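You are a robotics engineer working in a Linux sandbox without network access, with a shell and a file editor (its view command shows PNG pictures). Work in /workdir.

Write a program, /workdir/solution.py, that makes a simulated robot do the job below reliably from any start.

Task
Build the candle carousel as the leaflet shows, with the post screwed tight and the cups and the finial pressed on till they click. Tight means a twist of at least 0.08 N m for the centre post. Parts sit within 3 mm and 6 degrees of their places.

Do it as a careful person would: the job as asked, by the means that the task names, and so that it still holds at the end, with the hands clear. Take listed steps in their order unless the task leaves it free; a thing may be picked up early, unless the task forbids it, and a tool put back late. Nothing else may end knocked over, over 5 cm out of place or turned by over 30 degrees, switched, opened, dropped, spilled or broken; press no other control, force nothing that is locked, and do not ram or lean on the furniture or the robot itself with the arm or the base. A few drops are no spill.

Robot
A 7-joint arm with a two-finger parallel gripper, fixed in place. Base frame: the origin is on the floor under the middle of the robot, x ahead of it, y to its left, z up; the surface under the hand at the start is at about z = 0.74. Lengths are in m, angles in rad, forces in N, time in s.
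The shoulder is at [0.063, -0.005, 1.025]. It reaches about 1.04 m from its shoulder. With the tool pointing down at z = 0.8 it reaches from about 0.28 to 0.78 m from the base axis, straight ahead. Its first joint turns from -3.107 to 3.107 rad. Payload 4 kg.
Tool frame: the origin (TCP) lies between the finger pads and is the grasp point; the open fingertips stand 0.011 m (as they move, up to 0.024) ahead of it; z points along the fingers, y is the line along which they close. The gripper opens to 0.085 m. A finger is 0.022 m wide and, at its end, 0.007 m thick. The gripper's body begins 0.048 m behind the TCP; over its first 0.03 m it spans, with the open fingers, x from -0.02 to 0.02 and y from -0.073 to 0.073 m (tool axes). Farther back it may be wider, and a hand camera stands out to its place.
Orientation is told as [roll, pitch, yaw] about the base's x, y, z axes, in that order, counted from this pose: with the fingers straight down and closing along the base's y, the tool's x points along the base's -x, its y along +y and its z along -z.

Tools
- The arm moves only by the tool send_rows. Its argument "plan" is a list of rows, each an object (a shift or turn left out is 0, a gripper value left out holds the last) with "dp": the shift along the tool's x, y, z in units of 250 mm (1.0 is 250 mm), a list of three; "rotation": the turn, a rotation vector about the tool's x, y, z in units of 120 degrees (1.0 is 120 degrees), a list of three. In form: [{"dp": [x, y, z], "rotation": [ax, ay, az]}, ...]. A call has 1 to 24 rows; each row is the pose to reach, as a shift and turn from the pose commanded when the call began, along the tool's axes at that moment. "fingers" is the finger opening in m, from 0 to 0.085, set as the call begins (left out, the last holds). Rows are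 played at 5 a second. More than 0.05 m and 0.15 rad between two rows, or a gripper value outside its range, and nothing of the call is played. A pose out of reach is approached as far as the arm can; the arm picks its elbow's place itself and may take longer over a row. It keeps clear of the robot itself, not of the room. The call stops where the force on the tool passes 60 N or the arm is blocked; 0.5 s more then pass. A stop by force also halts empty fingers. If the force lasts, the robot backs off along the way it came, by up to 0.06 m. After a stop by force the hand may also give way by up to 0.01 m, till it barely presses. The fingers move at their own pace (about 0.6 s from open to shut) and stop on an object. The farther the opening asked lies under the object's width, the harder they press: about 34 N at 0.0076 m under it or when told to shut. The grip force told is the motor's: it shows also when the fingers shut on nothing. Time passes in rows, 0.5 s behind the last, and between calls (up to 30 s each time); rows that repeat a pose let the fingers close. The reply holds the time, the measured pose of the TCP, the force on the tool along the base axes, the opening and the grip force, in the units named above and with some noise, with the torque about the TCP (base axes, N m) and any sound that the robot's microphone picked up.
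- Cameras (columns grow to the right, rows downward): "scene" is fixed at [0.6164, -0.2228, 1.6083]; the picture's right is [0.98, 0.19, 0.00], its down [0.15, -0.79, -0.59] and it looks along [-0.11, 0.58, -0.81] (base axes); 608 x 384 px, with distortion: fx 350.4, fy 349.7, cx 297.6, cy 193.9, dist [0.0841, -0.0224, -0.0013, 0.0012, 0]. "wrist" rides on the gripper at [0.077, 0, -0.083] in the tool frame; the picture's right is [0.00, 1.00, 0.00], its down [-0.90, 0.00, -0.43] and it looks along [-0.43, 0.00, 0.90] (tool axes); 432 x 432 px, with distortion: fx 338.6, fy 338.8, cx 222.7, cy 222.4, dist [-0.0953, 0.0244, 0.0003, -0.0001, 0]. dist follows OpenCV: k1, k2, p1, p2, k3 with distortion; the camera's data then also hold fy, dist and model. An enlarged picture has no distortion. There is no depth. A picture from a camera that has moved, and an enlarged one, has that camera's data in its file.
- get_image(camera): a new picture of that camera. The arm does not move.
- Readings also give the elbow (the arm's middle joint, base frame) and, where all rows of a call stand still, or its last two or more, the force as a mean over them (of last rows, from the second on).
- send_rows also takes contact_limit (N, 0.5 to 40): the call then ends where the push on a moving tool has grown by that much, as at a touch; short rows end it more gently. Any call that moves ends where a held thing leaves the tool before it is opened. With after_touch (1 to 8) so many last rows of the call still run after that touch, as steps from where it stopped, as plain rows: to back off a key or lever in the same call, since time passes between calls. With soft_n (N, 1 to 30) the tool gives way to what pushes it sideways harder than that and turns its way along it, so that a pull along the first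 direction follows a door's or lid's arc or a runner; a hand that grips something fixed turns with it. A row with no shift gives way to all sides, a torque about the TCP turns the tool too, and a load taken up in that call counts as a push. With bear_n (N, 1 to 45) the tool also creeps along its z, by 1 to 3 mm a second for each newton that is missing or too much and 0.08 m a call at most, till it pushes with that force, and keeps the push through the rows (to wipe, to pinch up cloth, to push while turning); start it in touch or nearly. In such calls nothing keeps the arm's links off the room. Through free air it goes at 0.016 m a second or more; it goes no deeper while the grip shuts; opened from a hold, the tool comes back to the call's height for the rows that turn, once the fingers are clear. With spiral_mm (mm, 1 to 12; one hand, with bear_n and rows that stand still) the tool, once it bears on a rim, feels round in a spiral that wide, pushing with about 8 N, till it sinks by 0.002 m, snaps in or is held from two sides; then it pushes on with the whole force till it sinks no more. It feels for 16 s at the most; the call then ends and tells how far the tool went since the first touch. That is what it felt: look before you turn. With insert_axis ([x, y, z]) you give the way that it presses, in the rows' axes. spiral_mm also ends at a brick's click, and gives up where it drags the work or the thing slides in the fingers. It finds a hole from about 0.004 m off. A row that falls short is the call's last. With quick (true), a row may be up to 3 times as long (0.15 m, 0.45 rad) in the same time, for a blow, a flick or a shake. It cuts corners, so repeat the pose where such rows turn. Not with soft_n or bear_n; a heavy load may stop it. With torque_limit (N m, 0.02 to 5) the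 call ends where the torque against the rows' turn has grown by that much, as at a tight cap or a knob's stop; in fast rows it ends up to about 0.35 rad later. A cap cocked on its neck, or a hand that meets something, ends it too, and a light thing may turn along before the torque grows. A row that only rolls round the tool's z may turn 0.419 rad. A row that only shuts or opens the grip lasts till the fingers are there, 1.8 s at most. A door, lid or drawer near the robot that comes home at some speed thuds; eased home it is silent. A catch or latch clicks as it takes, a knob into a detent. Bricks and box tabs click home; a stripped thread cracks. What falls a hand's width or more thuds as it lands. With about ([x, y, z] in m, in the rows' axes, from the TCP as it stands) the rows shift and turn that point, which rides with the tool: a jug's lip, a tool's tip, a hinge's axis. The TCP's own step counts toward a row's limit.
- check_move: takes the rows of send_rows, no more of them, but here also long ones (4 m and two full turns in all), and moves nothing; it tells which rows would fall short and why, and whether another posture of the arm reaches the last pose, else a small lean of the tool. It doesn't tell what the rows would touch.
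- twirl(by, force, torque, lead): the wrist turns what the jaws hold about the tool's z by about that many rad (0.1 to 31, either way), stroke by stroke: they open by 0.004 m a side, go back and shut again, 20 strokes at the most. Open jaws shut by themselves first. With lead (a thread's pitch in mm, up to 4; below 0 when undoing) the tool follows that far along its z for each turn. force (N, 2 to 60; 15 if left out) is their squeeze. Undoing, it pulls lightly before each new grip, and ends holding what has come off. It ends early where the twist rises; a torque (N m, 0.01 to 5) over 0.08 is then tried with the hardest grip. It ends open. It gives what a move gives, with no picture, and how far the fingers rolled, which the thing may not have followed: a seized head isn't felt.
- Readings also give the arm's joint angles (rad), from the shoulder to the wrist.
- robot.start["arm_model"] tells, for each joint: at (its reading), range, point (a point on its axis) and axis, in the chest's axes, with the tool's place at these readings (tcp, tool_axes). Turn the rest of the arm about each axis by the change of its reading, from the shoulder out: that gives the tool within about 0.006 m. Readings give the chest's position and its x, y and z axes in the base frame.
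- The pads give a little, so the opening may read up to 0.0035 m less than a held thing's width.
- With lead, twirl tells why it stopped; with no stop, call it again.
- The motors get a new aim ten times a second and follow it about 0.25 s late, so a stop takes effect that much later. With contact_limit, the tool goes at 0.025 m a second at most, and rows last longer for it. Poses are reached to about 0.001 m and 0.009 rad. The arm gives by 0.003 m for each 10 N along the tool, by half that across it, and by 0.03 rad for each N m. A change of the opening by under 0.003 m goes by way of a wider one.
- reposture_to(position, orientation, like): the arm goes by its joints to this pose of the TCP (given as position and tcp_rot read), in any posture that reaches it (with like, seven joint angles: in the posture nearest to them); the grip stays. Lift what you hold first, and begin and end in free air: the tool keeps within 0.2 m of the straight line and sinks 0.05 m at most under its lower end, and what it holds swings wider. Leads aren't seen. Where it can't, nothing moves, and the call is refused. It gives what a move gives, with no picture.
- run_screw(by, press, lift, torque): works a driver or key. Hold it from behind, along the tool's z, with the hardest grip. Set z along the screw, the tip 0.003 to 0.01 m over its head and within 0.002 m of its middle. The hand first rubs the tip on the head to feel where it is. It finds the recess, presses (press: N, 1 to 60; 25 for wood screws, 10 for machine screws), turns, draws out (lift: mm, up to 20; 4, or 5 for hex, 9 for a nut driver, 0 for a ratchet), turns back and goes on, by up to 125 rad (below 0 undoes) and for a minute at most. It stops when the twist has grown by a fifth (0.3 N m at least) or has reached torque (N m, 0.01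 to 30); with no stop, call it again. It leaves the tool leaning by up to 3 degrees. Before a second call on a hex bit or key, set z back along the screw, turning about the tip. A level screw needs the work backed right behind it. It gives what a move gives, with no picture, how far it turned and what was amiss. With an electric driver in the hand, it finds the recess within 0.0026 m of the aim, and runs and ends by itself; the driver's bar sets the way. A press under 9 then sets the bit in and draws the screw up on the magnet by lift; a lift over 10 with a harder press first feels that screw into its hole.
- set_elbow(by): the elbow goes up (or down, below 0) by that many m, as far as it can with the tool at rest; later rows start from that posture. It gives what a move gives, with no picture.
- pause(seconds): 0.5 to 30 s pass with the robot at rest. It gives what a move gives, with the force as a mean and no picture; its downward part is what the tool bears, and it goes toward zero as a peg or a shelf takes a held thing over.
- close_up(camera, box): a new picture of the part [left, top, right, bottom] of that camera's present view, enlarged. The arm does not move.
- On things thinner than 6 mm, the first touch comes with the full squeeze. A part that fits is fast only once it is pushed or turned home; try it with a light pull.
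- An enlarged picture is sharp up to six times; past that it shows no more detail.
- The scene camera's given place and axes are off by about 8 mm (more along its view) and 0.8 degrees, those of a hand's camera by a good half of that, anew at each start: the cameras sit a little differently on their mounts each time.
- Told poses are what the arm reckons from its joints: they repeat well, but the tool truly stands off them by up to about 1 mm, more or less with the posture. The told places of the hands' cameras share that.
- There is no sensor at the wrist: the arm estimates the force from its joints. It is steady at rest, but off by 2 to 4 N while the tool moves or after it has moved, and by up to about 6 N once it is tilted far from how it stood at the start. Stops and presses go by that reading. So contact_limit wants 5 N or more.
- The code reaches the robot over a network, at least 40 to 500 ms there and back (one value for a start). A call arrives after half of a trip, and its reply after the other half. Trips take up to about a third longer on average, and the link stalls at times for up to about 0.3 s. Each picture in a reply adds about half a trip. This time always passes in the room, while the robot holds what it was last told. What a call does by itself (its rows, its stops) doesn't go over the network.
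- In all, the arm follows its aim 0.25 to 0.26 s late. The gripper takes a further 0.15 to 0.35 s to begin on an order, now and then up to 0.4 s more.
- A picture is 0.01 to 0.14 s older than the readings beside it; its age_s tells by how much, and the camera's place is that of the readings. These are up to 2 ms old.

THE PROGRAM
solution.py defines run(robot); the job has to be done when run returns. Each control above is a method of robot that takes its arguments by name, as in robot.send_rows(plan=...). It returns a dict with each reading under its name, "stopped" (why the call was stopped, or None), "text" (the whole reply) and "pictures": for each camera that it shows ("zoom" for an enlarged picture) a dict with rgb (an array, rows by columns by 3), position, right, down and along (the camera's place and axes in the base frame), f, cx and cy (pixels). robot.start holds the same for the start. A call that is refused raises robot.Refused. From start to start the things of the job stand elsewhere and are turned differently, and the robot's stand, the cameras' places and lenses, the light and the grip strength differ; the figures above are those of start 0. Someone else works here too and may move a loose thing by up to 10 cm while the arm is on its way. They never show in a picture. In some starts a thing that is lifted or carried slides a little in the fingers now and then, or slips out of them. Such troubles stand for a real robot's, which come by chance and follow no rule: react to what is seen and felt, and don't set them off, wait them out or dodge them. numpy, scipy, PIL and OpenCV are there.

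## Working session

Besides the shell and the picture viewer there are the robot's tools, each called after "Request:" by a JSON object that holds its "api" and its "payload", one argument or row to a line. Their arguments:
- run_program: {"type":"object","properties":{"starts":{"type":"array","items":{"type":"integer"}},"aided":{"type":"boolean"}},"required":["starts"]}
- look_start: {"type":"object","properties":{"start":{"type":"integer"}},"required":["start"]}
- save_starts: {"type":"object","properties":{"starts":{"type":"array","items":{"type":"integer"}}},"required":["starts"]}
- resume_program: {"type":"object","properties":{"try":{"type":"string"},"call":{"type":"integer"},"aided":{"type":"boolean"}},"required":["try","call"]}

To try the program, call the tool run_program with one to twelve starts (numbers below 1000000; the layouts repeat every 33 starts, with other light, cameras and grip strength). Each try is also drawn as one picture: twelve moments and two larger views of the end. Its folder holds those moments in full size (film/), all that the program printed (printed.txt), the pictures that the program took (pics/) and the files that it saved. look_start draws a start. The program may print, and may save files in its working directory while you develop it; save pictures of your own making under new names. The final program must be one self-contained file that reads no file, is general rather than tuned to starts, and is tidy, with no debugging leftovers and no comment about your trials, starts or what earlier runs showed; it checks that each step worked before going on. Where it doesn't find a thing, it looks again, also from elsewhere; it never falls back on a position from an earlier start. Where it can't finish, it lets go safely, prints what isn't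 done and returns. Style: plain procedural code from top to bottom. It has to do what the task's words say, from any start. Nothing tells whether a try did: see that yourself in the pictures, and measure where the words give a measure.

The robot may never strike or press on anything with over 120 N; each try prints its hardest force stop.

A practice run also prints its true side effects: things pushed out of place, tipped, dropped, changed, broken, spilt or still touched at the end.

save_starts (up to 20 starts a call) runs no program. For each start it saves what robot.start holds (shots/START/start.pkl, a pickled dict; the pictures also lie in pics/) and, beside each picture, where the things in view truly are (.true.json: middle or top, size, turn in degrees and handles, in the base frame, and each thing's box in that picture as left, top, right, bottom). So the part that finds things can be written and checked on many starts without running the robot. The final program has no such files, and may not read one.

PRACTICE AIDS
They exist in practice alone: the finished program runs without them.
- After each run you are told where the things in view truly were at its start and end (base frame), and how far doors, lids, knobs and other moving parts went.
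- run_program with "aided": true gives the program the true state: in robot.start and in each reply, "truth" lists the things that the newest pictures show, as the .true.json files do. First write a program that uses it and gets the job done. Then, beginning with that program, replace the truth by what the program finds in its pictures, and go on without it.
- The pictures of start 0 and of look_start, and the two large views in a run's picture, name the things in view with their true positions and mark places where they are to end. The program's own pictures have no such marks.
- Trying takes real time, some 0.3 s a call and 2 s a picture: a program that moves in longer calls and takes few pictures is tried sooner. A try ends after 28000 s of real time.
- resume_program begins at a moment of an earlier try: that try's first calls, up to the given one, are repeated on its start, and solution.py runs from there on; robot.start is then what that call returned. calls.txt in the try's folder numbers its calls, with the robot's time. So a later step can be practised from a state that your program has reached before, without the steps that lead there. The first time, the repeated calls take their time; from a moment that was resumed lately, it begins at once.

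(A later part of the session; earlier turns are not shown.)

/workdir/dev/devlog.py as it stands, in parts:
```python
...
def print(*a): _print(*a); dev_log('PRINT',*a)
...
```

View /workdir/tmp/e31.png

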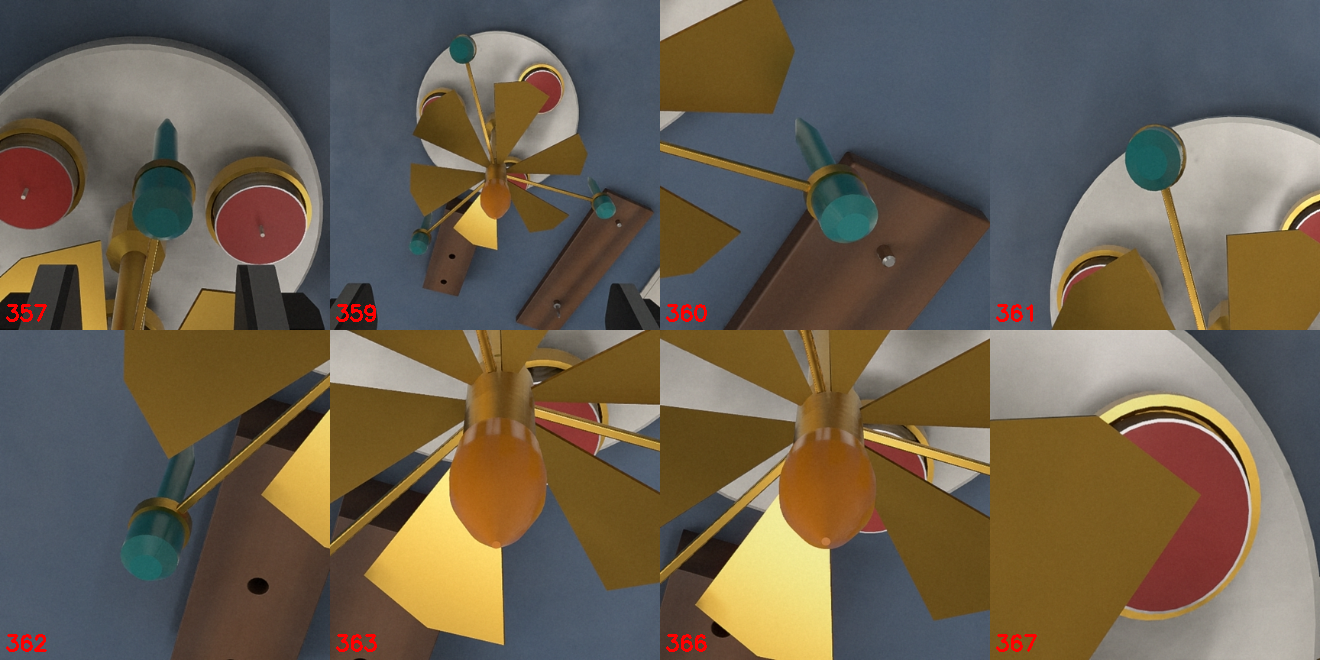

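Request:
{"api": "run_program", "payload": {
  "starts": [32,53,55,57,58,60,62,64,87,89,92,96]
}}

```text
start 32: the program ran to its end; ended at 663 s after 327 calls; force stops 0; side effects: none; picture: runs/044_start32/film.png
truly, at the start (base frame, m): carousel foot middle [0.578, 0.339, 0.754], turned -94.0 degrees; tealight middle [0.458, 0.513, 0.749], turned -5.0 degrees; tealight middle [0.239, 0.526, 0.749], turned -62.0 degrees; tealight middle [0.343, 0.537, 0.749], turned -163.0 degrees; carousel fan middle [0.835, 0.042, 0.783], turned -45.0 degrees; hanging drop middle [0.625, 0.136, 0.777], turned -45.0 degrees; hanging drop middle [0.657, 0.104, 0.777], turned -45.0 degrees; hanging drop middle [0.689, 0.071, 0.778], turned -45.0 degrees; brass cup middle [0.412, 0.423, 0.752], turned -57.0 degrees; brass cup middle [0.328, 0.347, 0.752], turned 105.0 degrees; brass cup middle [0.394, 0.626, 0.752], turned 102.0 degrees; centre post middle [0.737, 0.163, 0.822], turned -45.0 degrees; flame finial middle [0.519, 0.103, 0.758], turned 120.0 degrees
truly, at the end (base frame, m): carousel foot middle [0.578, 0.339, 0.754], turned -95.0 degrees; tealight middle [0.555, 0.39, 0.781], turned 5.0 degrees; tealight middle [0.633, 0.334, 0.781], turned -127.0 degrees; tealight middle [0.546, 0.293, 0.781], turned -108.0 degrees; carousel fan middle [0.584, 0.325, 0.898], turned 25.0 degrees; hanging drop middle [0.626, 0.41, 0.87], turned -96.0 degrees; hanging drop middle [0.615, 0.261, 0.871], turned 70.0 degrees; hanging drop middle [0.491, 0.346, 0.869], turned -9.0 degrees; brass cup middle [0.546, 0.293, 0.768], turned -2.0 degrees; brass cup middle [0.554, 0.39, 0.768], turned 145.0 degrees; brass cup middle [0.634, 0.334, 0.768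], turned 36.0 degrees; centre post middle [0.578, 0.339, 0.826], turned -35.0 degrees; flame finial middle [0.577, 0.339, 0.93], turned 116.0 degrees; drop block middle [0.657, 0.103, 0.757], turned -45.0 degrees; leaflet middle [0.806, 0.488, 0.873], turned -49.0 degrees
The carousel is built.

start 53: the program ran to its end; ended at 595 s after 329 calls; force stops 0; side effects: none; picture: runs/044_start53/film.png
truly, at the start (base frame, m): carousel foot middle [0.482, 0.365, 0.754], turned 9.0 degrees; tealight middle [0.451, 0.126, 0.749], turned -52.0 degrees; tealight middle [0.233, 0.376, 0.749], turned 91.0 degrees; tealight middle [0.2, 0.301, 0.749], turned -90.0 degrees; carousel fan middle [0.779, 0.136, 0.783], turned -40.0 degrees; hanging drop middle [0.532, 0.156, 0.777], turned -48.0 degrees; hanging drop middle [0.563, 0.122, 0.777], turned -48.0 degrees; hanging drop middle [0.593, 0.088, 0.778], turned -48.0 degrees; brass cup middle [0.141, 0.553, 0.752], turned 95.0 degrees; brass cup middle [0.259, 0.607, 0.752], turned -90.0 degrees; brass cup middle [0.361, 0.542, 0.752], turned -175.0 degrees; centre post middle [0.669, 0.247, 0.822], turned -40.0 degrees; flame finial middle [0.618, 0.034, 0.758], turned 142.0 degrees; drop block middle [0.563, 0.122, 0.757], turned -48.0 degrees; peg board middle [0.742, 0.186, 0.76], turned -40.0 degrees
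truly, at the end (base frame, m): carousel foot middle [0.483, 0.365, 0.754], turned 9.0 degrees; tealight middle [0.535, 0.345, 0.781], turned -87.0 degrees; tealight middle [0.475, 0.421, 0.781], turned 131.0 degrees; tealight middle [0.44, 0.33, 0.781], turned -80.0 degrees; carousel fan middle [0.485, 0.35, 0.898], turned 9.0 degrees; hanging drop middle [0.549, 0.418, 0.87], turned 22.0 degrees; hanging drop middle [0.496, 0.28, 0.87], turned -53.0 degrees; hanging drop middle [0.402, 0.396, 0.869], turned 37.0 degrees; brass cup middle [0.474, 0.42, 0.768], turned 104.0 degrees; brass cup middle [0.535, 0.345, 0.768], turned -65.0 degrees; brass cup middle [0.439, 0.33, 0.768], turned -136.0 degrees; centre post middle [0.483, 0.365, 0.826], turned -45.0 degrees; flame finial middle [0.482, 0.365, 0.93], turned 151.0 degrees; leaflet middle [0.673, 0.55, 0.873], turned -40.0 degrees; drop block middle [0.563, 0.122, 0.757], turned -48.0 degrees
The carousel is built.

start 55: the program ran to its end; ended at 650 s after 329 calls; force stops 0; side effects: none; picture: runs/044_start55/film.png
truly, at the start (base frame, m): carousel foot middle [0.469, -0.037, 0.754], turned -69.0 degrees; tealight middle [0.525, 0.236, 0.749], turned -66.0 degrees; tealight middle [0.656, -0.002, 0.749], turned -83.0 degrees; tealight middle [0.471, 0.114, 0.749], turned -103.0 degrees; carousel fan middle [0.598, -0.381, 0.783], turned -102.0 degrees; hanging drop middle [0.437, -0.19, 0.777], turned -90.0 degrees; hanging drop middle [0.437, -0.235, 0.777], turned -90.0 degrees; hanging drop middle [0.437, -0.28, 0.778], turned -90.0 degrees; brass cup middle [0.387, 0.174, 0.752], turned -114.0 degrees; brass cup middle [0.456, 0.224, 0.752], turned 94.0 degrees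; brass cup middle [0.636, 0.077, 0.752], turned -118.0 degrees; centre post middle [0.644, -0.232, 0.822], turned -102.0 degrees; flame finial middle [0.374, -0.264, 0.758], turned 124.0 degrees; drop block middle [0.437, -0.235, 0.757], turned -90.0 degrees; peg board middle [0.625, -0.325, 0.76], turned -102.0 degrees; leaflet middle [0.797, -0.05, 0.873], turned -90.0 degrees
truly, at the end (base frame, m): carousel foot middle [0.469, -0.037, 0.754], turned -70.0 degrees; tealight middle [0.427, -0.002, 0.781], turned -60.0 degrees; tealight middle [0.46, -0.092, 0.781], turned -78.0 degrees; tealight middle [0.522, -0.018, 0.781], turned -68.0 degrees; carousel fan middle [0.455, -0.042, 0.898], turned -70.0 degrees; hanging drop middle [0.389, -0.066, 0.87], turned 171.0 degrees; hanging drop middle [0.534, -0.092, 0.87], turned 34.0 degrees; hanging drop middle [0.484, 0.048, 0.869], turned -102.0 degrees; brass cup middle [0.522, -0.018, 0.768], turned -124.0 degrees; brass cup middle [0.426, -0.002, 0.768], turned 129.0 degrees; brass cup middle [0.46, -0.093, 0.768], turned -157.0 degrees; centre post middle [0.469, -0.037, 0.826], turned -111.0 degrees; flame finial middle [0.469, -0.037, 0.93], turned 129.0 degrees; drop block middle [0.437, -0.235, 0.757], turned -90.0 degrees; leaflet middle [0.797, -0.05, 0.873], turned -90.0 degrees
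The carousel is built.

start 57: the program ran to its end; ended at 641 s after 325 calls; force stops 0; side effects: none; picture: runs/044_start57/film.png
truly, at the start (base frame, m): carousel foot middle [0.637, 0.366, 0.754], turned -40.0 degrees; tealight middle [0.466, 0.493, 0.749], turned 104.0 degrees; tealight middle [0.407, 0.629, 0.749], turned -164.0 degrees; tealight middle [0.304, 0.532, 0.749], turned -84.0 degrees; carousel fan middle [0.881, 0.133, 0.783], turned -49.0 degrees; hanging drop middle [0.558, 0.215, 0.777], turned -50.0 degrees; hanging drop middle [0.586, 0.18, 0.777], turned -50.0 degrees; hanging drop middle [0.615, 0.144, 0.778], turned -50.0 degrees; brass cup middle [0.522, 0.556, 0.752], turned 119.0 degrees; brass cup middle [0.374, 0.433, 0.752], turned -90.0 degrees; brass cup middle [0.422, 0.736, 0.752], turned 119.0 degrees; centre post middle [0.791, 0.259, 0.822], turned -49.0 degrees; flame finial middle [0.699, 0.229, 0.758], turned 156.0 degrees; drop block middle [0.586, 0.18, 0.757], turned -50.0 degrees
truly, at the end (base frame, m): carousel foot middle [0.637, 0.366, 0.754], turned -40.0 degrees; tealight middle [0.582, 0.375, 0.781], turned 34.0 degrees; tealight middle [0.656, 0.313, 0.781], turned -114.0 degrees; tealight middle [0.672, 0.409, 0.781], turned -64.0 degrees; carousel fan middle [0.627, 0.354, 0.898], turned -39.0 degrees; hanging drop middle [0.721, 0.353, 0.87], turned -89.0 degrees; hanging drop middle [0.582, 0.298, 0.87], turned -88.0 degrees; hanging drop middle [0.606, 0.445, 0.87], turned 44.0 degrees; brass cup middle [0.673, 0.409, 0.768], turned 22.0 degrees; brass cup middle [0.582, 0.375, 0.768], turned -84.0 degrees; brass cup middle [0.656, 0.313, 0.768], turned 125.0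 degrees; centre post middle [0.637, 0.366, 0.826], turned -58.0 degrees; flame finial middle [0.637, 0.366, 0.93], turned 162.0 degrees; drop block middle [0.586, 0.18, 0.757], turned -50.0 degrees; leaflet middle [0.837, 0.538, 0.873], turned -48.0 degrees; peg board middle [0.853, 0.188, 0.76], turned -49.0 degrees
The carousel is built.

start 58: the program ran to its end; ended at 651 s after 341 calls; force stops 0; side effects: none; picture: runs/044_start58/film.png
truly, at the start (base frame, m): carousel foot middle [0.508, 0.366, 0.754], turned -45.0 degrees; tealight middle [0.436, 0.722, 0.749], turned -42.0 degrees; tealight middle [0.426, 0.205, 0.749], turned -154.0 degrees; tealight middle [0.247, 0.695, 0.749], turned 168.0 degrees; carousel fan middle [0.781, 0.21, 0.783], turned -43.0 degrees; hanging drop middle [0.557, 0.223, 0.777], turned -68.0 degrees; hanging drop middle [0.573, 0.181, 0.777], turned -68.0 degrees; hanging drop middle [0.59, 0.138, 0.778], turned -68.0 degrees; brass cup middle [0.594, 0.472, 0.752], turned -135.0 degrees; brass cup middle [0.317, 0.379, 0.752], turned -28.0 degrees; brass cup middle [0.366, 0.521, 0.752], turned 111.0 degrees; centre post middle [0.677, 0.327, 0.822], turned -43.0 degrees; flame finial middle [0.478, 0.117, 0.758], turned -74.0 degrees; drop block middle [0.574, 0.181, 0.757], turned -68.0 degrees
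truly, at the end (base frame, m): carousel foot middle [0.508, 0.366, 0.754], turned -45.0 degrees; tealight middle [0.522, 0.312, 0.781], turned -42.0 degrees; tealight middle [0.548, 0.406, 0.781], turned 146.0 degrees; tealight middle [0.454, 0.381, 0.781], turned -162.0 degrees; carousel fan middle [0.497, 0.356, 0.898], turned -45.0 degrees; hanging drop middle [0.447, 0.306, 0.87], turned -114.0 degrees; hanging drop middle [0.591, 0.344, 0.87], turned -129.0 degrees; hanging drop middle [0.486, 0.449, 0.869], turned -28.0 degrees; brass cup middle [0.522, 0.312, 0.768], turned -165.0 degrees; brass cup middle [0.548, 0.406, 0.768], turned 46.0 degrees; brass cup middle [0.454, 0.381, 0.768], turned 66.0 degrees; centre post middle [0.508, 0.366, 0.826], turned -43.0 degrees; flame finial middle [0.508, 0.367, 0.93], turned -74.0 degrees; drop block middle [0.573, 0.181, 0.757], turned -68.0 degrees; leaflet middle [0.741, 0.541, 0.873], turned -47.0 degrees; peg board middle [0.747, 0.262, 0.76], turned -43.0 degrees
The carousel is built.

start 60: the program ran to its end; ended at 667 s after 337 calls; force stops 0; side effects: none; picture: runs/044_start60/film.png
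truly, at the start (base frame, m): carousel foot middle [0.566, 0.378, 0.754], turned 155.0 degrees; tealight middle [0.381, 0.568, 0.749], turned -17.0 degrees; tealight middle [0.421, 0.207, 0.749], turned 175.0 degrees; tealight middle [0.424, 0.509, 0.749], turned -52.0 degrees; carousel fan middle [0.858, 0.15, 0.783], turned -51.0 degrees; hanging drop middle [0.601, 0.182, 0.777], turned -56.0 degrees; hanging drop middle [0.626, 0.145, 0.777], turned -56.0 degrees; hanging drop middle [0.651, 0.107, 0.778], turned -56.0 degrees; brass cup middle [0.283, 0.532, 0.752], turned -30.0 degrees; brass cup middle [0.237, 0.606, 0.752], turned -129.0 degrees; brass cup middle [0.412, 0.64, 0.752], turned -75.0 degrees; centre post middle [0.771, 0.28, 0.822], turned -51.0 degrees; flame finial middle [0.618, -0.016, 0.758], turned -11.0 degrees; drop block middle [0.626, 0.145, 0.757], turned -56.0 degrees
truly, at the end (base frame, m): carousel foot middle [0.566, 0.378, 0.754], turned 155.0 degrees; tealight middle [0.543, 0.328, 0.781], turned 33.0 degrees; tealight middle [0.622, 0.383, 0.781], turned 90.0 degrees; tealight middle [0.534, 0.424, 0.781], turned -32.0 degrees; carousel fan middle [0.551, 0.377, 0.898], turned -86.0 degrees; hanging drop middle [0.603, 0.455, 0.87], turned 68.0 degrees; hanging drop middle [0.48, 0.372, 0.869], turned -141.0 degrees; hanging drop middle [0.614, 0.307, 0.87], turned -66.0 degrees; brass cup middle [0.534, 0.424, 0.768], turned -11.0 degrees; brass cup middle [0.622, 0.383, 0.768], turned -94.0 degrees; brass cup middle [0.543, 0.327, 0.768], turned -40.0 degrees; centre post middle [0.566, 0.378, 0.826], turned -16.0 degrees; flame finial middle [0.566, 0.378, 0.93], turned -8.0 degrees; drop block middle [0.626, 0.145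, 0.757], turned -56.0 degrees; leaflet middle [0.712, 0.587, 0.873], turned -47.0 degrees; peg board middle [0.831, 0.207, 0.76], turned -51.0 degrees
The carousel is built.

start 62: the program ran to its end; ended at 821 s after 430 calls; force stops 0; side effects: none; picture: runs/044_start62/film.png
truly, at the start (base frame, m): carousel foot middle [0.587, 0.327, 0.754], turned 146.0 degrees; tealight middle [0.447, 0.228, 0.749], turned 64.0 degrees; tealight middle [0.408, 0.301, 0.749], turned -40.0 degrees; tealight middle [0.324, 0.605, 0.749], turned 77.0 degrees; carousel fan middle [0.839, 0.122, 0.783], turned -44.0 degrees; hanging drop middle [0.639, 0.113, 0.777], turned -56.0 degrees; hanging drop middle [0.664, 0.075, 0.777], turned -56.0 degrees; hanging drop middle [0.688, 0.037, 0.778], turned -56.0 degrees; brass cup middle [0.469, 0.692, 0.752], turned 136.0 degrees; brass cup middle [0.304, 0.304, 0.752], turned -9.0 degrees; brass cup middle [0.471, 0.478, 0.752], turned -164.0 degrees; centre post middle [0.738, 0.24, 0.822], turned -44.0 degrees; flame finial middle [0.566, 0.035, 0.758], turned -115.0 degrees; drop block middle [0.664, 0.075, 0.757], turned -56.0 degrees
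truly, at the end (base frame, m): carousel foot middle [0.588, 0.327, 0.754], turned 146.0 degrees; tealight middle [0.557, 0.281, 0.781], turned 106.0 degrees; tealight middle [0.564, 0.377, 0.781], turned -144.0 degrees; tealight middle [0.644, 0.323, 0.781], turned 13.0 degrees; carousel fan middle [0.594, 0.313, 0.898], turned 25.0 degrees; hanging drop middle [0.636, 0.397, 0.87], turned 29.0 degrees; hanging drop middle [0.624, 0.25, 0.87], turned -60.0 degrees; hanging drop middle [0.501, 0.334, 0.869], turned -92.0 degrees; brass cup middle [0.644, 0.323, 0.768], turned -138.0 degrees; brass cup middle [0.556, 0.281, 0.768], turned 97.0 degrees; brass cup middle [0.563, 0.377, 0.768], turned -108.0 degrees; centre post middle [0.588, 0.327, 0.826], turned -48.0 degrees; flame finial middle [0.587, 0.327, 0.93], turned -132.0 degrees; leaflet middle [0.733, 0.527, 0.873], turned -37.0 degrees; drop block middle [0.663, 0.075, 0.757], turned -56.0 degrees; peg board middle [0.807, 0.174, 0.76], turned -43.0 degrees
Trying again: the cup slipped out of the fingers
Trying again: the tealight is not where it was
The carousel is built.

start 64: the program ran to its end; ended at 691 s after 327 calls; force stops 0; side effects: none; picture: runs/044_start64/film.png
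truly, at the start (base frame, m): carousel foot middle [0.393, 0.295, 0.754], turned 134.0 degrees; tealight middle [0.466, 0.542, 0.749], turned -76.0 degrees; tealight middle [0.499, 0.443, 0.749], turned 161.0 degrees; tealight middle [0.217, 0.636, 0.749], turned -99.0 degrees; carousel fan middle [0.655, 0.229, 0.783], turned -54.0 degrees; hanging drop middle [0.479, 0.197, 0.777], turned -48.0 degrees; hanging drop middle [0.508, 0.163, 0.777], turned -48.0 degrees; hanging drop middle [0.538, 0.129, 0.778], turned -48.0 degrees; brass cup middle [0.117, 0.381, 0.752], turned 141.0 degrees; brass cup middle [0.286, 0.503, 0.752], turned 55.0 degrees; brass cup middle [0.194, 0.533, 0.752], turned 20.0 degrees; centre post middle [0.578, 0.364, 0.822], turned -54.0 degrees; flame finial middle [0.614, 0.068, 0.758], turned -6.0 degrees; drop block middle [0.508, 0.163, 0.757], turned -48.0 degrees; peg board middle [0.633, 0.287, 0.76], turned -54.0 degrees
truly, at the end (base frame, m): carousel foot middle [0.394, 0.295, 0.754], turned 134.0 degrees; tealight middle [0.354, 0.256, 0.781], turned -62.0 degrees; tealight middle [0.381, 0.35, 0.781], turned 175.0 degrees; tealight middle [0.447, 0.28, 0.781], turned -71.0 degrees; carousel fan middle [0.397, 0.281, 0.898], turned 14.0 degrees; hanging drop middle [0.414, 0.211, 0.87], turned -62.0 degrees; hanging drop middle [0.311, 0.32, 0.869], turned -5.0 degrees; hanging drop middle [0.456, 0.356, 0.87], turned -110.0 degrees; brass cup middle [0.353, 0.257, 0.768], turned 140.0 degrees; brass cup middle [0.447, 0.28, 0.768], turned -7.0 degrees; brass cup middle [0.38, 0.35, 0.768], turned 49.0 degrees; centre post middle [0.394, 0.295, 0.826], turned -56.0 degrees; flame finial middle [0.393, 0.295, 0.93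], turned -7.0 degrees; drop block middle [0.508, 0.163, 0.757], turned -48.0 degrees; leaflet middle [0.665, 0.553, 0.873], turned -47.0 degrees; peg board middle [0.632, 0.287, 0.76], turned -54.0 degrees
The carousel is built.

start 87: the program ran to its end; ended at 627 s after 338 calls; force stops 0; side effects: none; picture: runs/044_start87/film.png
truly, at the start (base frame, m): carousel foot middle [0.483, -0.158, 0.754], turned 172.0 degrees; tealight middle [0.408, 0.012, 0.749], turned -83.0 degrees; tealight middle [0.305, 0.016, 0.749], turned 30.0 degrees; tealight middle [0.344, 0.2, 0.749], turned 39.0 degrees; carousel fan middle [0.595, -0.486, 0.783], turned -86.0 degrees; hanging drop middle [0.392, -0.336, 0.777], turned -70.0 degrees; hanging drop middle [0.407, -0.379, 0.777], turned -70.0 degrees; hanging drop middle [0.422, -0.422, 0.778], turned -70.0 degrees; brass cup middle [0.622, 0.0, 0.752], turned -66.0 degrees; brass cup middle [0.469, 0.304, 0.752], turned 138.0 degrees; brass cup middle [0.596, 0.299, 0.752], turned 145.0 degrees; centre post middle [0.599, -0.331, 0.822], turned -86.0 degrees; flame finial middle [0.321, -0.495, 0.758], turned 61.0 degrees
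truly, at the end (base frame, m): carousel foot middle [0.483, -0.159, 0.754], turned 172.0 degrees; tealight middle [0.439, -0.124, 0.781], turned -151.0 degrees; tealight middle [0.475, -0.215, 0.781], turned -172.0 degrees; tealight middle [0.535, -0.137, 0.781], turned 61.0 degrees; carousel fan middle [0.469, -0.164, 0.898], turned -68.0 degrees; hanging drop middle [0.55, -0.211, 0.87], turned -138.0 degrees; hanging drop middle [0.403, -0.191, 0.87], turned 14.0 degrees; hanging drop middle [0.494, -0.073, 0.869], turned -89.0 degrees; brass cup middle [0.439, -0.124, 0.768], turned -29.0 degrees; brass cup middle [0.535, -0.138, 0.768], turned 116.0 degrees; brass cup middle [0.475, -0.214, 0.768], turned -87.0 degrees; centre post middle [0.483, -0.159, 0.826], turned -79.0 degrees; flame finial middle [0.483, -0.158, 0.93], turned 54.0 degrees; drop block middle [0.407, -0.379, 0.757], turned -70.0 degrees; leaflet middle [0.786, -0.064, 0.873], turned -95.0 degrees
The carousel is built.

start 89: the program ran to its end; ended at 622 s after 323 calls; force stops 0; side effects: none; picture: runs/044_start89/film.png
truly, at the start (base frame, m): carousel foot middle [0.538, 0.369, 0.754], turned -43.0 degrees; tealight middle [0.394, 0.492, 0.749], turned 41.0 degrees; tealight middle [0.376, 0.558, 0.749], turned -29.0 degrees; tealight middle [0.261, 0.368, 0.749], turned 179.0 degrees; carousel fan middle [0.811, 0.199, 0.783], turned -38.0 degrees; hanging drop middle [0.452, 0.183, 0.777], turned -66.0 degrees; hanging drop middle [0.47, 0.141, 0.777], turned -66.0 degrees; hanging drop middle [0.488, 0.099, 0.778], turned -66.0 degrees; brass cup middle [0.262, 0.558, 0.752], turned -156.0 degrees; brass cup middle [0.396, 0.251, 0.752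], turned 44.0 degrees; brass cup middle [0.337, 0.619, 0.752], turned 119.0 degrees; centre post middle [0.698, 0.307, 0.822], turned -38.0 degrees; flame finial middle [0.519, 0.2, 0.758], turned 148.0 degrees; drop block middle [0.47, 0.141, 0.757], turned -66.0 degrees; peg board middle [0.773, 0.248, 0.76], turned -38.0 degrees
truly, at the end (base frame, m): carousel foot middle [0.538, 0.368, 0.754], turned -43.0 degrees; tealight middle [0.576, 0.41, 0.781], turned 58.0 degrees; tealight middle [0.484, 0.381, 0.781], turned -87.0 degrees; tealight middle [0.554, 0.315, 0.781], turned -133.0 degrees; carousel fan middle [0.527, 0.357, 0.898], turned -43.0 degrees; hanging drop middle [0.512, 0.45, 0.87], turned -21.0 degrees; hanging drop middle [0.621, 0.35, 0.87], turned -93.0 degrees; hanging drop middle [0.479, 0.305, 0.87], turned -141.0 degrees; brass cup middle [0.483, 0.381, 0.768], turned -139.0 degrees; brass cup middle [0.555, 0.315, 0.768], turned 106.0 degrees; brass cup middle [0.576, 0.41, 0.768], turned -163.0 degrees; centre post middle [0.538, 0.368, 0.826], turned -51.0 degrees; flame finial middle [0.537, 0.368, 0.93], turned 151.0 degrees; leaflet middle [0.666, 0.625, 0.873], turned -51.0 degrees; drop block middle [0.47, 0.141, 0.757], turned -66.0 degrees; peg board middle [0.773, 0.248, 0.76], turned -38.0 degrees
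The carousel is built.

start 92: the program ran to its end; ended at 772 s after 390 calls; force stops 0; side effects: none; picture: runs/044_start92/film.png
truly, at the start (base frame, m): carousel foot middle [0.538, 0.388, 0.754], turned -49.0 degrees; tealight middle [0.449, 0.244, 0.749], turned 116.0 degrees; tealight middle [0.301, 0.417, 0.749], turned 68.0 degrees; tealight middle [0.41, 0.629, 0.749], turned 6.0 degrees; carousel fan middle [0.799, 0.152, 0.783], turned -39.0 degrees; hanging drop middle [0.538, 0.166, 0.777], turned -64.0 degrees; hanging drop middle [0.558, 0.125, 0.777], turned -64.0 degrees; hanging drop middle [0.577, 0.084, 0.778], turned -64.0 degrees; brass cup middle [0.363, 0.49, 0.752], turned 40.0 degrees; brass cup middle [0.207, 0.38, 0.752], turned -174.0 degrees; brass cup middle [0.357, 0.382, 0.752], turned -133.0 degrees; centre post middle [0.688, 0.262, 0.822], turned -39.0 degrees; flame finial middle [0.552, 0.026, 0.758], turned 61.0 degrees; drop block middle [0.558, 0.126, 0.757], turned -64.0 degrees
truly, at the end (base frame, m): carousel foot middle [0.538, 0.389, 0.754], turned -49.0 degrees; tealight middle [0.581, 0.426, 0.781], turned 135.0 degrees; tealight middle [0.486, 0.407, 0.781], turned 3.0 degrees; tealight middle [0.549, 0.334, 0.781], turned 47.0 degrees; carousel fan middle [0.527, 0.379, 0.898], turned -50.0 degrees; hanging drop middle [0.472, 0.333, 0.87], turned -129.0 degrees; hanging drop middle [0.524, 0.473, 0.87], turned -37.0 degrees; hanging drop middle [0.619, 0.36, 0.87], turned -93.0 degrees; brass cup middle [0.485, 0.407, 0.768], turned 51.0 degrees; brass cup middle [0.549, 0.334, 0.768], turned -121.0 degrees; brass cup middle [0.58, 0.425, 0.768], turned -62.0 degrees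; centre post middle [0.538, 0.389, 0.826], turned -28.0 degrees; flame finial middle [0.539, 0.389, 0.93], turned 56.0 degrees; leaflet middle [0.738, 0.518, 0.873], turned -42.0 degrees; drop block middle [0.558, 0.125, 0.757], turned -64.0 degrees; peg board middle [0.762, 0.202, 0.76], turned -39.0 degrees
Trying again: the drop slipped out of the fingers
The carousel is built.

start 96: the program ran to its end; ended at 870 s after 378 calls; force stops 0; side effects: none; picture: runs/044_start96/film.png
truly, at the start (base frame, m): carousel foot middle [0.472, 0.402, 0.754], turned -45.0 degrees; tealight middle [0.379, 0.295, 0.749], turned 94.0 degrees; tealight middle [0.587, 0.484, 0.749], turned -47.0 degrees; tealight middle [0.106, 0.529, 0.749], turned 48.0 degrees; carousel fan middle [0.778, 0.207, 0.783], turned -52.0 degrees; hanging drop middle [0.534, 0.213, 0.777], turned -74.0 degrees; hanging drop middle [0.546, 0.169, 0.777], turned -74.0 degrees; hanging drop middle [0.558, 0.125, 0.778], turned -74.0 degrees; brass cup middle [0.267, 0.752, 0.752], turned -11.0 degrees; brass cup middle [0.43, 0.545, 0.752], turned -119.0 degrees; brass cup middle [0.219, 0.481, 0.752], turned -122.0 degrees; centre post middle [0.694, 0.338, 0.822], turned -52.0 degrees; flame finial middle [0.403, 0.209, 0.758], turned 16.0 degrees
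truly, at the end (base frame, m): carousel foot middle [0.473, 0.401, 0.754], turned -45.0 degrees; tealight middle [0.512, 0.441, 0.781], turned 123.0 degrees; tealight middle [0.487, 0.348, 0.781], turned 15.0 degrees; tealight middle [0.419, 0.416, 0.781], turned -27.0 degrees; carousel fan middle [0.462, 0.391, 0.898], turned -46.0 degrees; hanging drop middle [0.451, 0.485, 0.87], turned -176.0 degrees; hanging drop middle [0.555, 0.378, 0.87], turned -135.0 degrees; hanging drop middle [0.411, 0.342, 0.87], turned 59.0 degrees; brass cup middle [0.487, 0.347, 0.768], turned 6.0 degrees; brass cup middle [0.419, 0.416, 0.768], turned -146.0 degrees; brass cup middle [0.512, 0.441, 0.768], turned -152.0 degrees; centre post middle [0.473, 0.401, 0.826], turned -49.0 degrees; flame finial middle [0.473, 0.402, 0.93], turned 15.0 degrees; leaflet middle [0.629, 0.652, 0.873], turned -42.0 degrees; drop block middle [0.546, 0.169, 0.757], turned -75.0 degrees; peg board middle [0.753, 0.263, 0.76], turned -52.0 degrees
Trying again: the cup is not where it was
The carousel is built.
```

```bash
cd /workdir; md5sum solution.py runs/043_start20/solution.py runs/044_start96/solution.py; cat runs/04[34]*/printed.txt | sort | uniq -c; grep -l slipped runs/04[34]*/printed.txt | wc -l; python3 - <<'EOF'
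import cv2,numpy as np
S=[32,53,55,57,58,60,62,64,87,89,92,96]; T=[]
for s in S:
    im=cv2.imread(f'runs/044_start{s}/film.png')[600:1000,760:1160].copy()
    cv2.putText(im,str(s),(5,390),0,1,(0,0,255),2); T.append(im)
cv2.imwrite('tmp/ends044.png',np.vstack([np.hstack(T[i:i+4]) for i in (0,4,8)]))
D={32:((578,339,-95),25,[(626,410),(615,261),(491,346)],[(546,293),(554,390),(634,334),(555,390),(633,334)],(577,339)),
53:((483,365,9),9,[(549,418),(496,280),(402,396)],[(535,345),(475,421),(440,330),(474,420),(439,330)],(482,365)),
55:((469,-37,-70),-70,[(389,-66),(534,-92),(484,48)],[(427,-2),(460,-92),(522,-18),(426,-2),(460,-93)],(469,-37)),
57:((637,366,-40),-39,[(721,353),(582,298),(606,445)],[(582,375),(656,313),(672,409),(673,409)],(637,366)),
58:((508,366,-45),-45,[(447,306),(591,344),(486,449)],[(522,312),(548,406),(454,381)],(508,367)),
60:((566,378,155),-86,[(603,455),(480,372),(614,307)],[(543,328),(622,383),(534,424),(543,327)],(566,378)),
62:((588,327,146),25,[(636,397),(624,250),(501,334)],[(557,281),(564,377),(644,323),(556,281),(563,377)],(587,327)),
64:((394,295,134),14,[(414,211),(311,320),(456,356)],[(354,256),(381,350),(447,280),(353,257),(380,350)],(393,295)),
87:((483,-159,172),-68,[(550,-211),(403,-191),(494,-73)],[(439,-124),(475,-215),(535,-137),(535,-138),(475,-214)],(483,-158)),
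89:((538,368,-43),-43,[(512,450),(621,350),(479,305)],[(576,410),(484,381),(554,315),(483,381),(555,315)],(537,368)),
92:((538,389,-49),-50,[(472,333),(524,473),(619,360)],[(581,426),(486,407),(549,334),(485,407),(580,425)],(539,389)),
96:((473,401,-45),-46,[(451,485),(555,378),(411,342)],[(512,441),(487,348),(419,416),(487,347)],(473,402))}
for s,((x,y,a),fa,dr,cu,fi) in D.items():
    def off(P,r,a0): return max(min(np.hypot(px-x-r*np.cos(np.radians(a+a0+120*k)),py-y-r*np.sin(np.radians(a+a0+120*k))) for k in range(3)) for px,py in P)
    print(s,'fan deg',(fa-a+60)%120-60,'drops %.1f cups/tealights %.1f finial %.1f'%(off(dr,86,30),off(cu,56,90),off([fi],0,0)))
EOF
```

```text
2a67f54171712e59ca2b5fe15a7c4150  solution.py
2a67f54171712e59ca2b5fe15a7c4150  runs/043_start20/solution.py
2a67f54171712e59ca2b5fe15a7c4150  runs/044_start96/solution.py
     24 The carousel is built.
      2 Trying again: the cup is not where it was
      4 Trying again: the cup slipped out of the fingers
      1 Trying again: the drop slipped out of the fingers
      1 Trying again: the tealight is not where it was
      1 Trying again: the tealight slipped out of the fingers
5
32 fan deg 0 drops 1.4 cups/tealights 0.8 finial 1.0
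53 fan deg 0 drops 1.4 cups/tealights 1.0 finial 1.0
55 fan deg 0 drops 0.9 cups/tealights 1.3 finial 0.0
57 fan deg 1 drops 2.4 cups/tealights 1.0 finial 0.0
58 fan deg 0 drops 0.8 cups/tealights 0.6 finial 1.0
60 fan deg -1 drops 1.5 cups/tealights 1.0 finial 0.0
62 fan deg -1 drops 1.7 cups/tealights 0.8 finial 1.0
64 fan deg 0 drops 1.3 cups/tealights 1.2 finial 1.0
87 fan deg 0 drops 1.3 cups/tealights 1.0 finial 1.0
89 fan deg 0 drops 1.6 cups/tealights 1.1 finial 1.0
92 fan deg -1 drops 2.4 cups/tealights 1.0 finial 1.0
96 fan deg -1 drops 2.2 cups/tealights 1.2 finial 1.0
```

View /workdir/tmp/ends044.png

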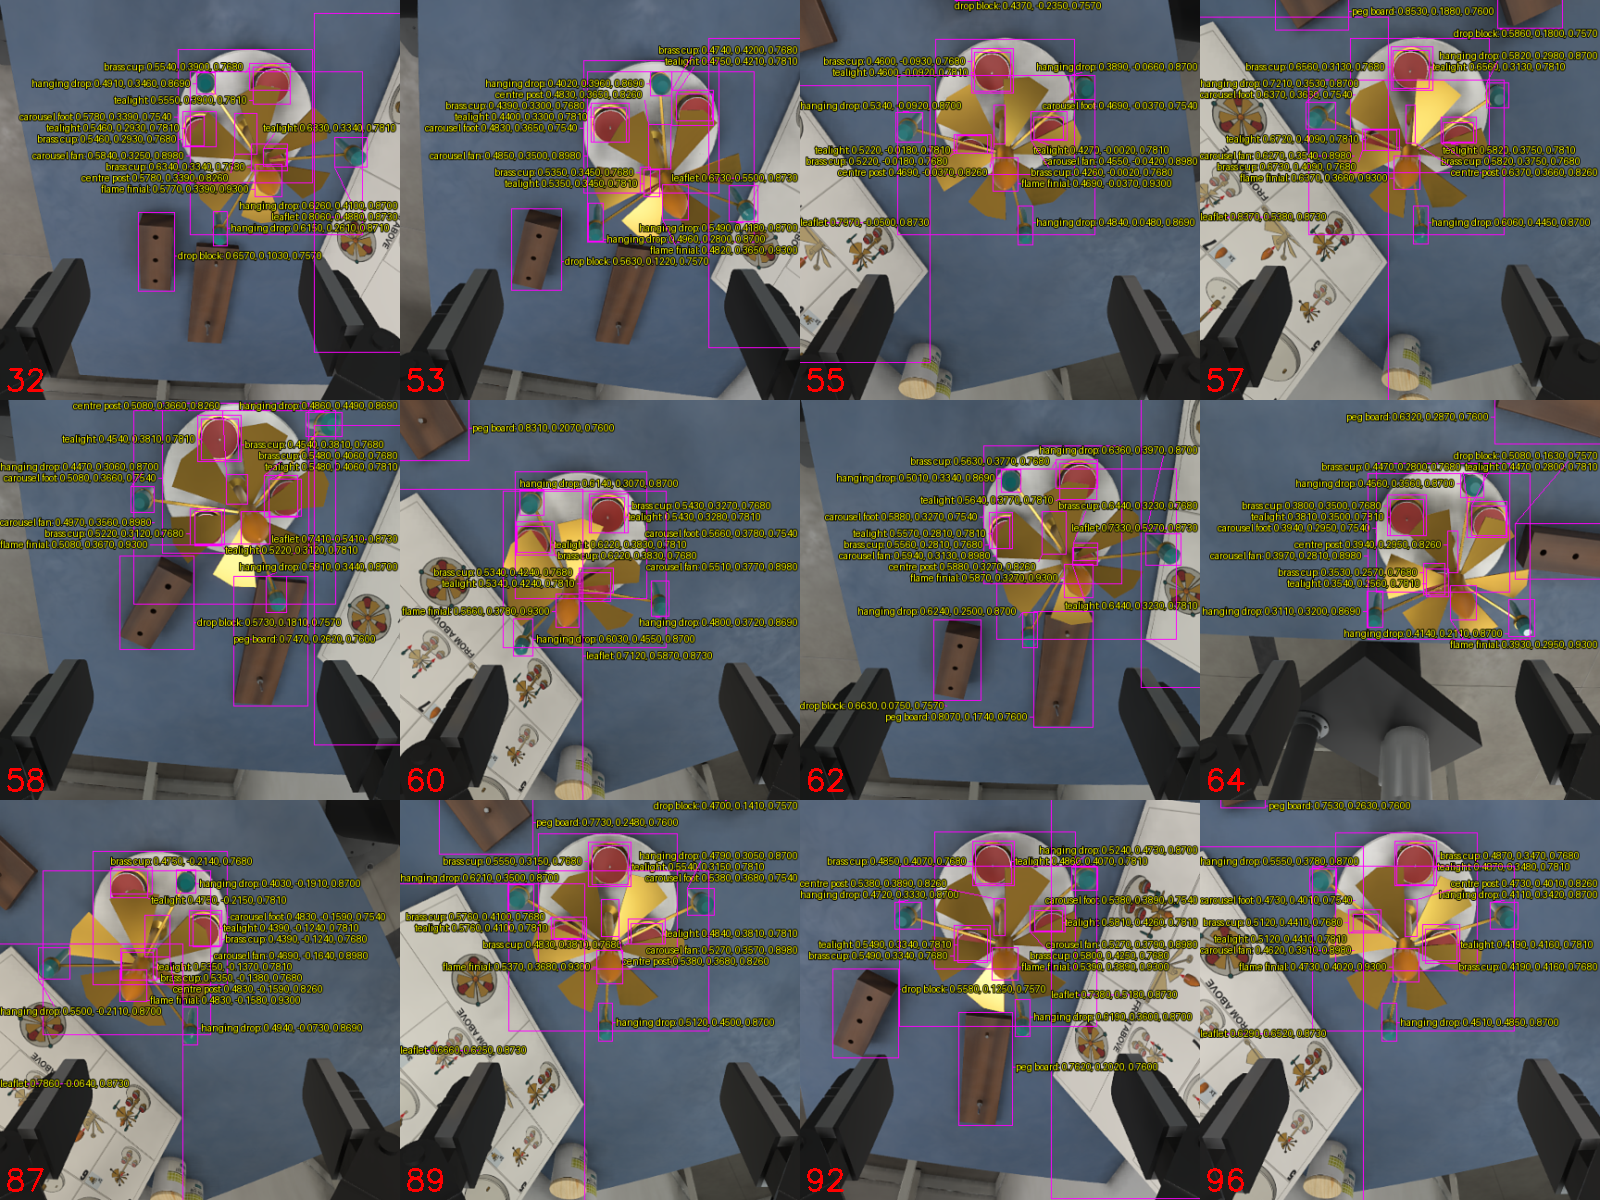

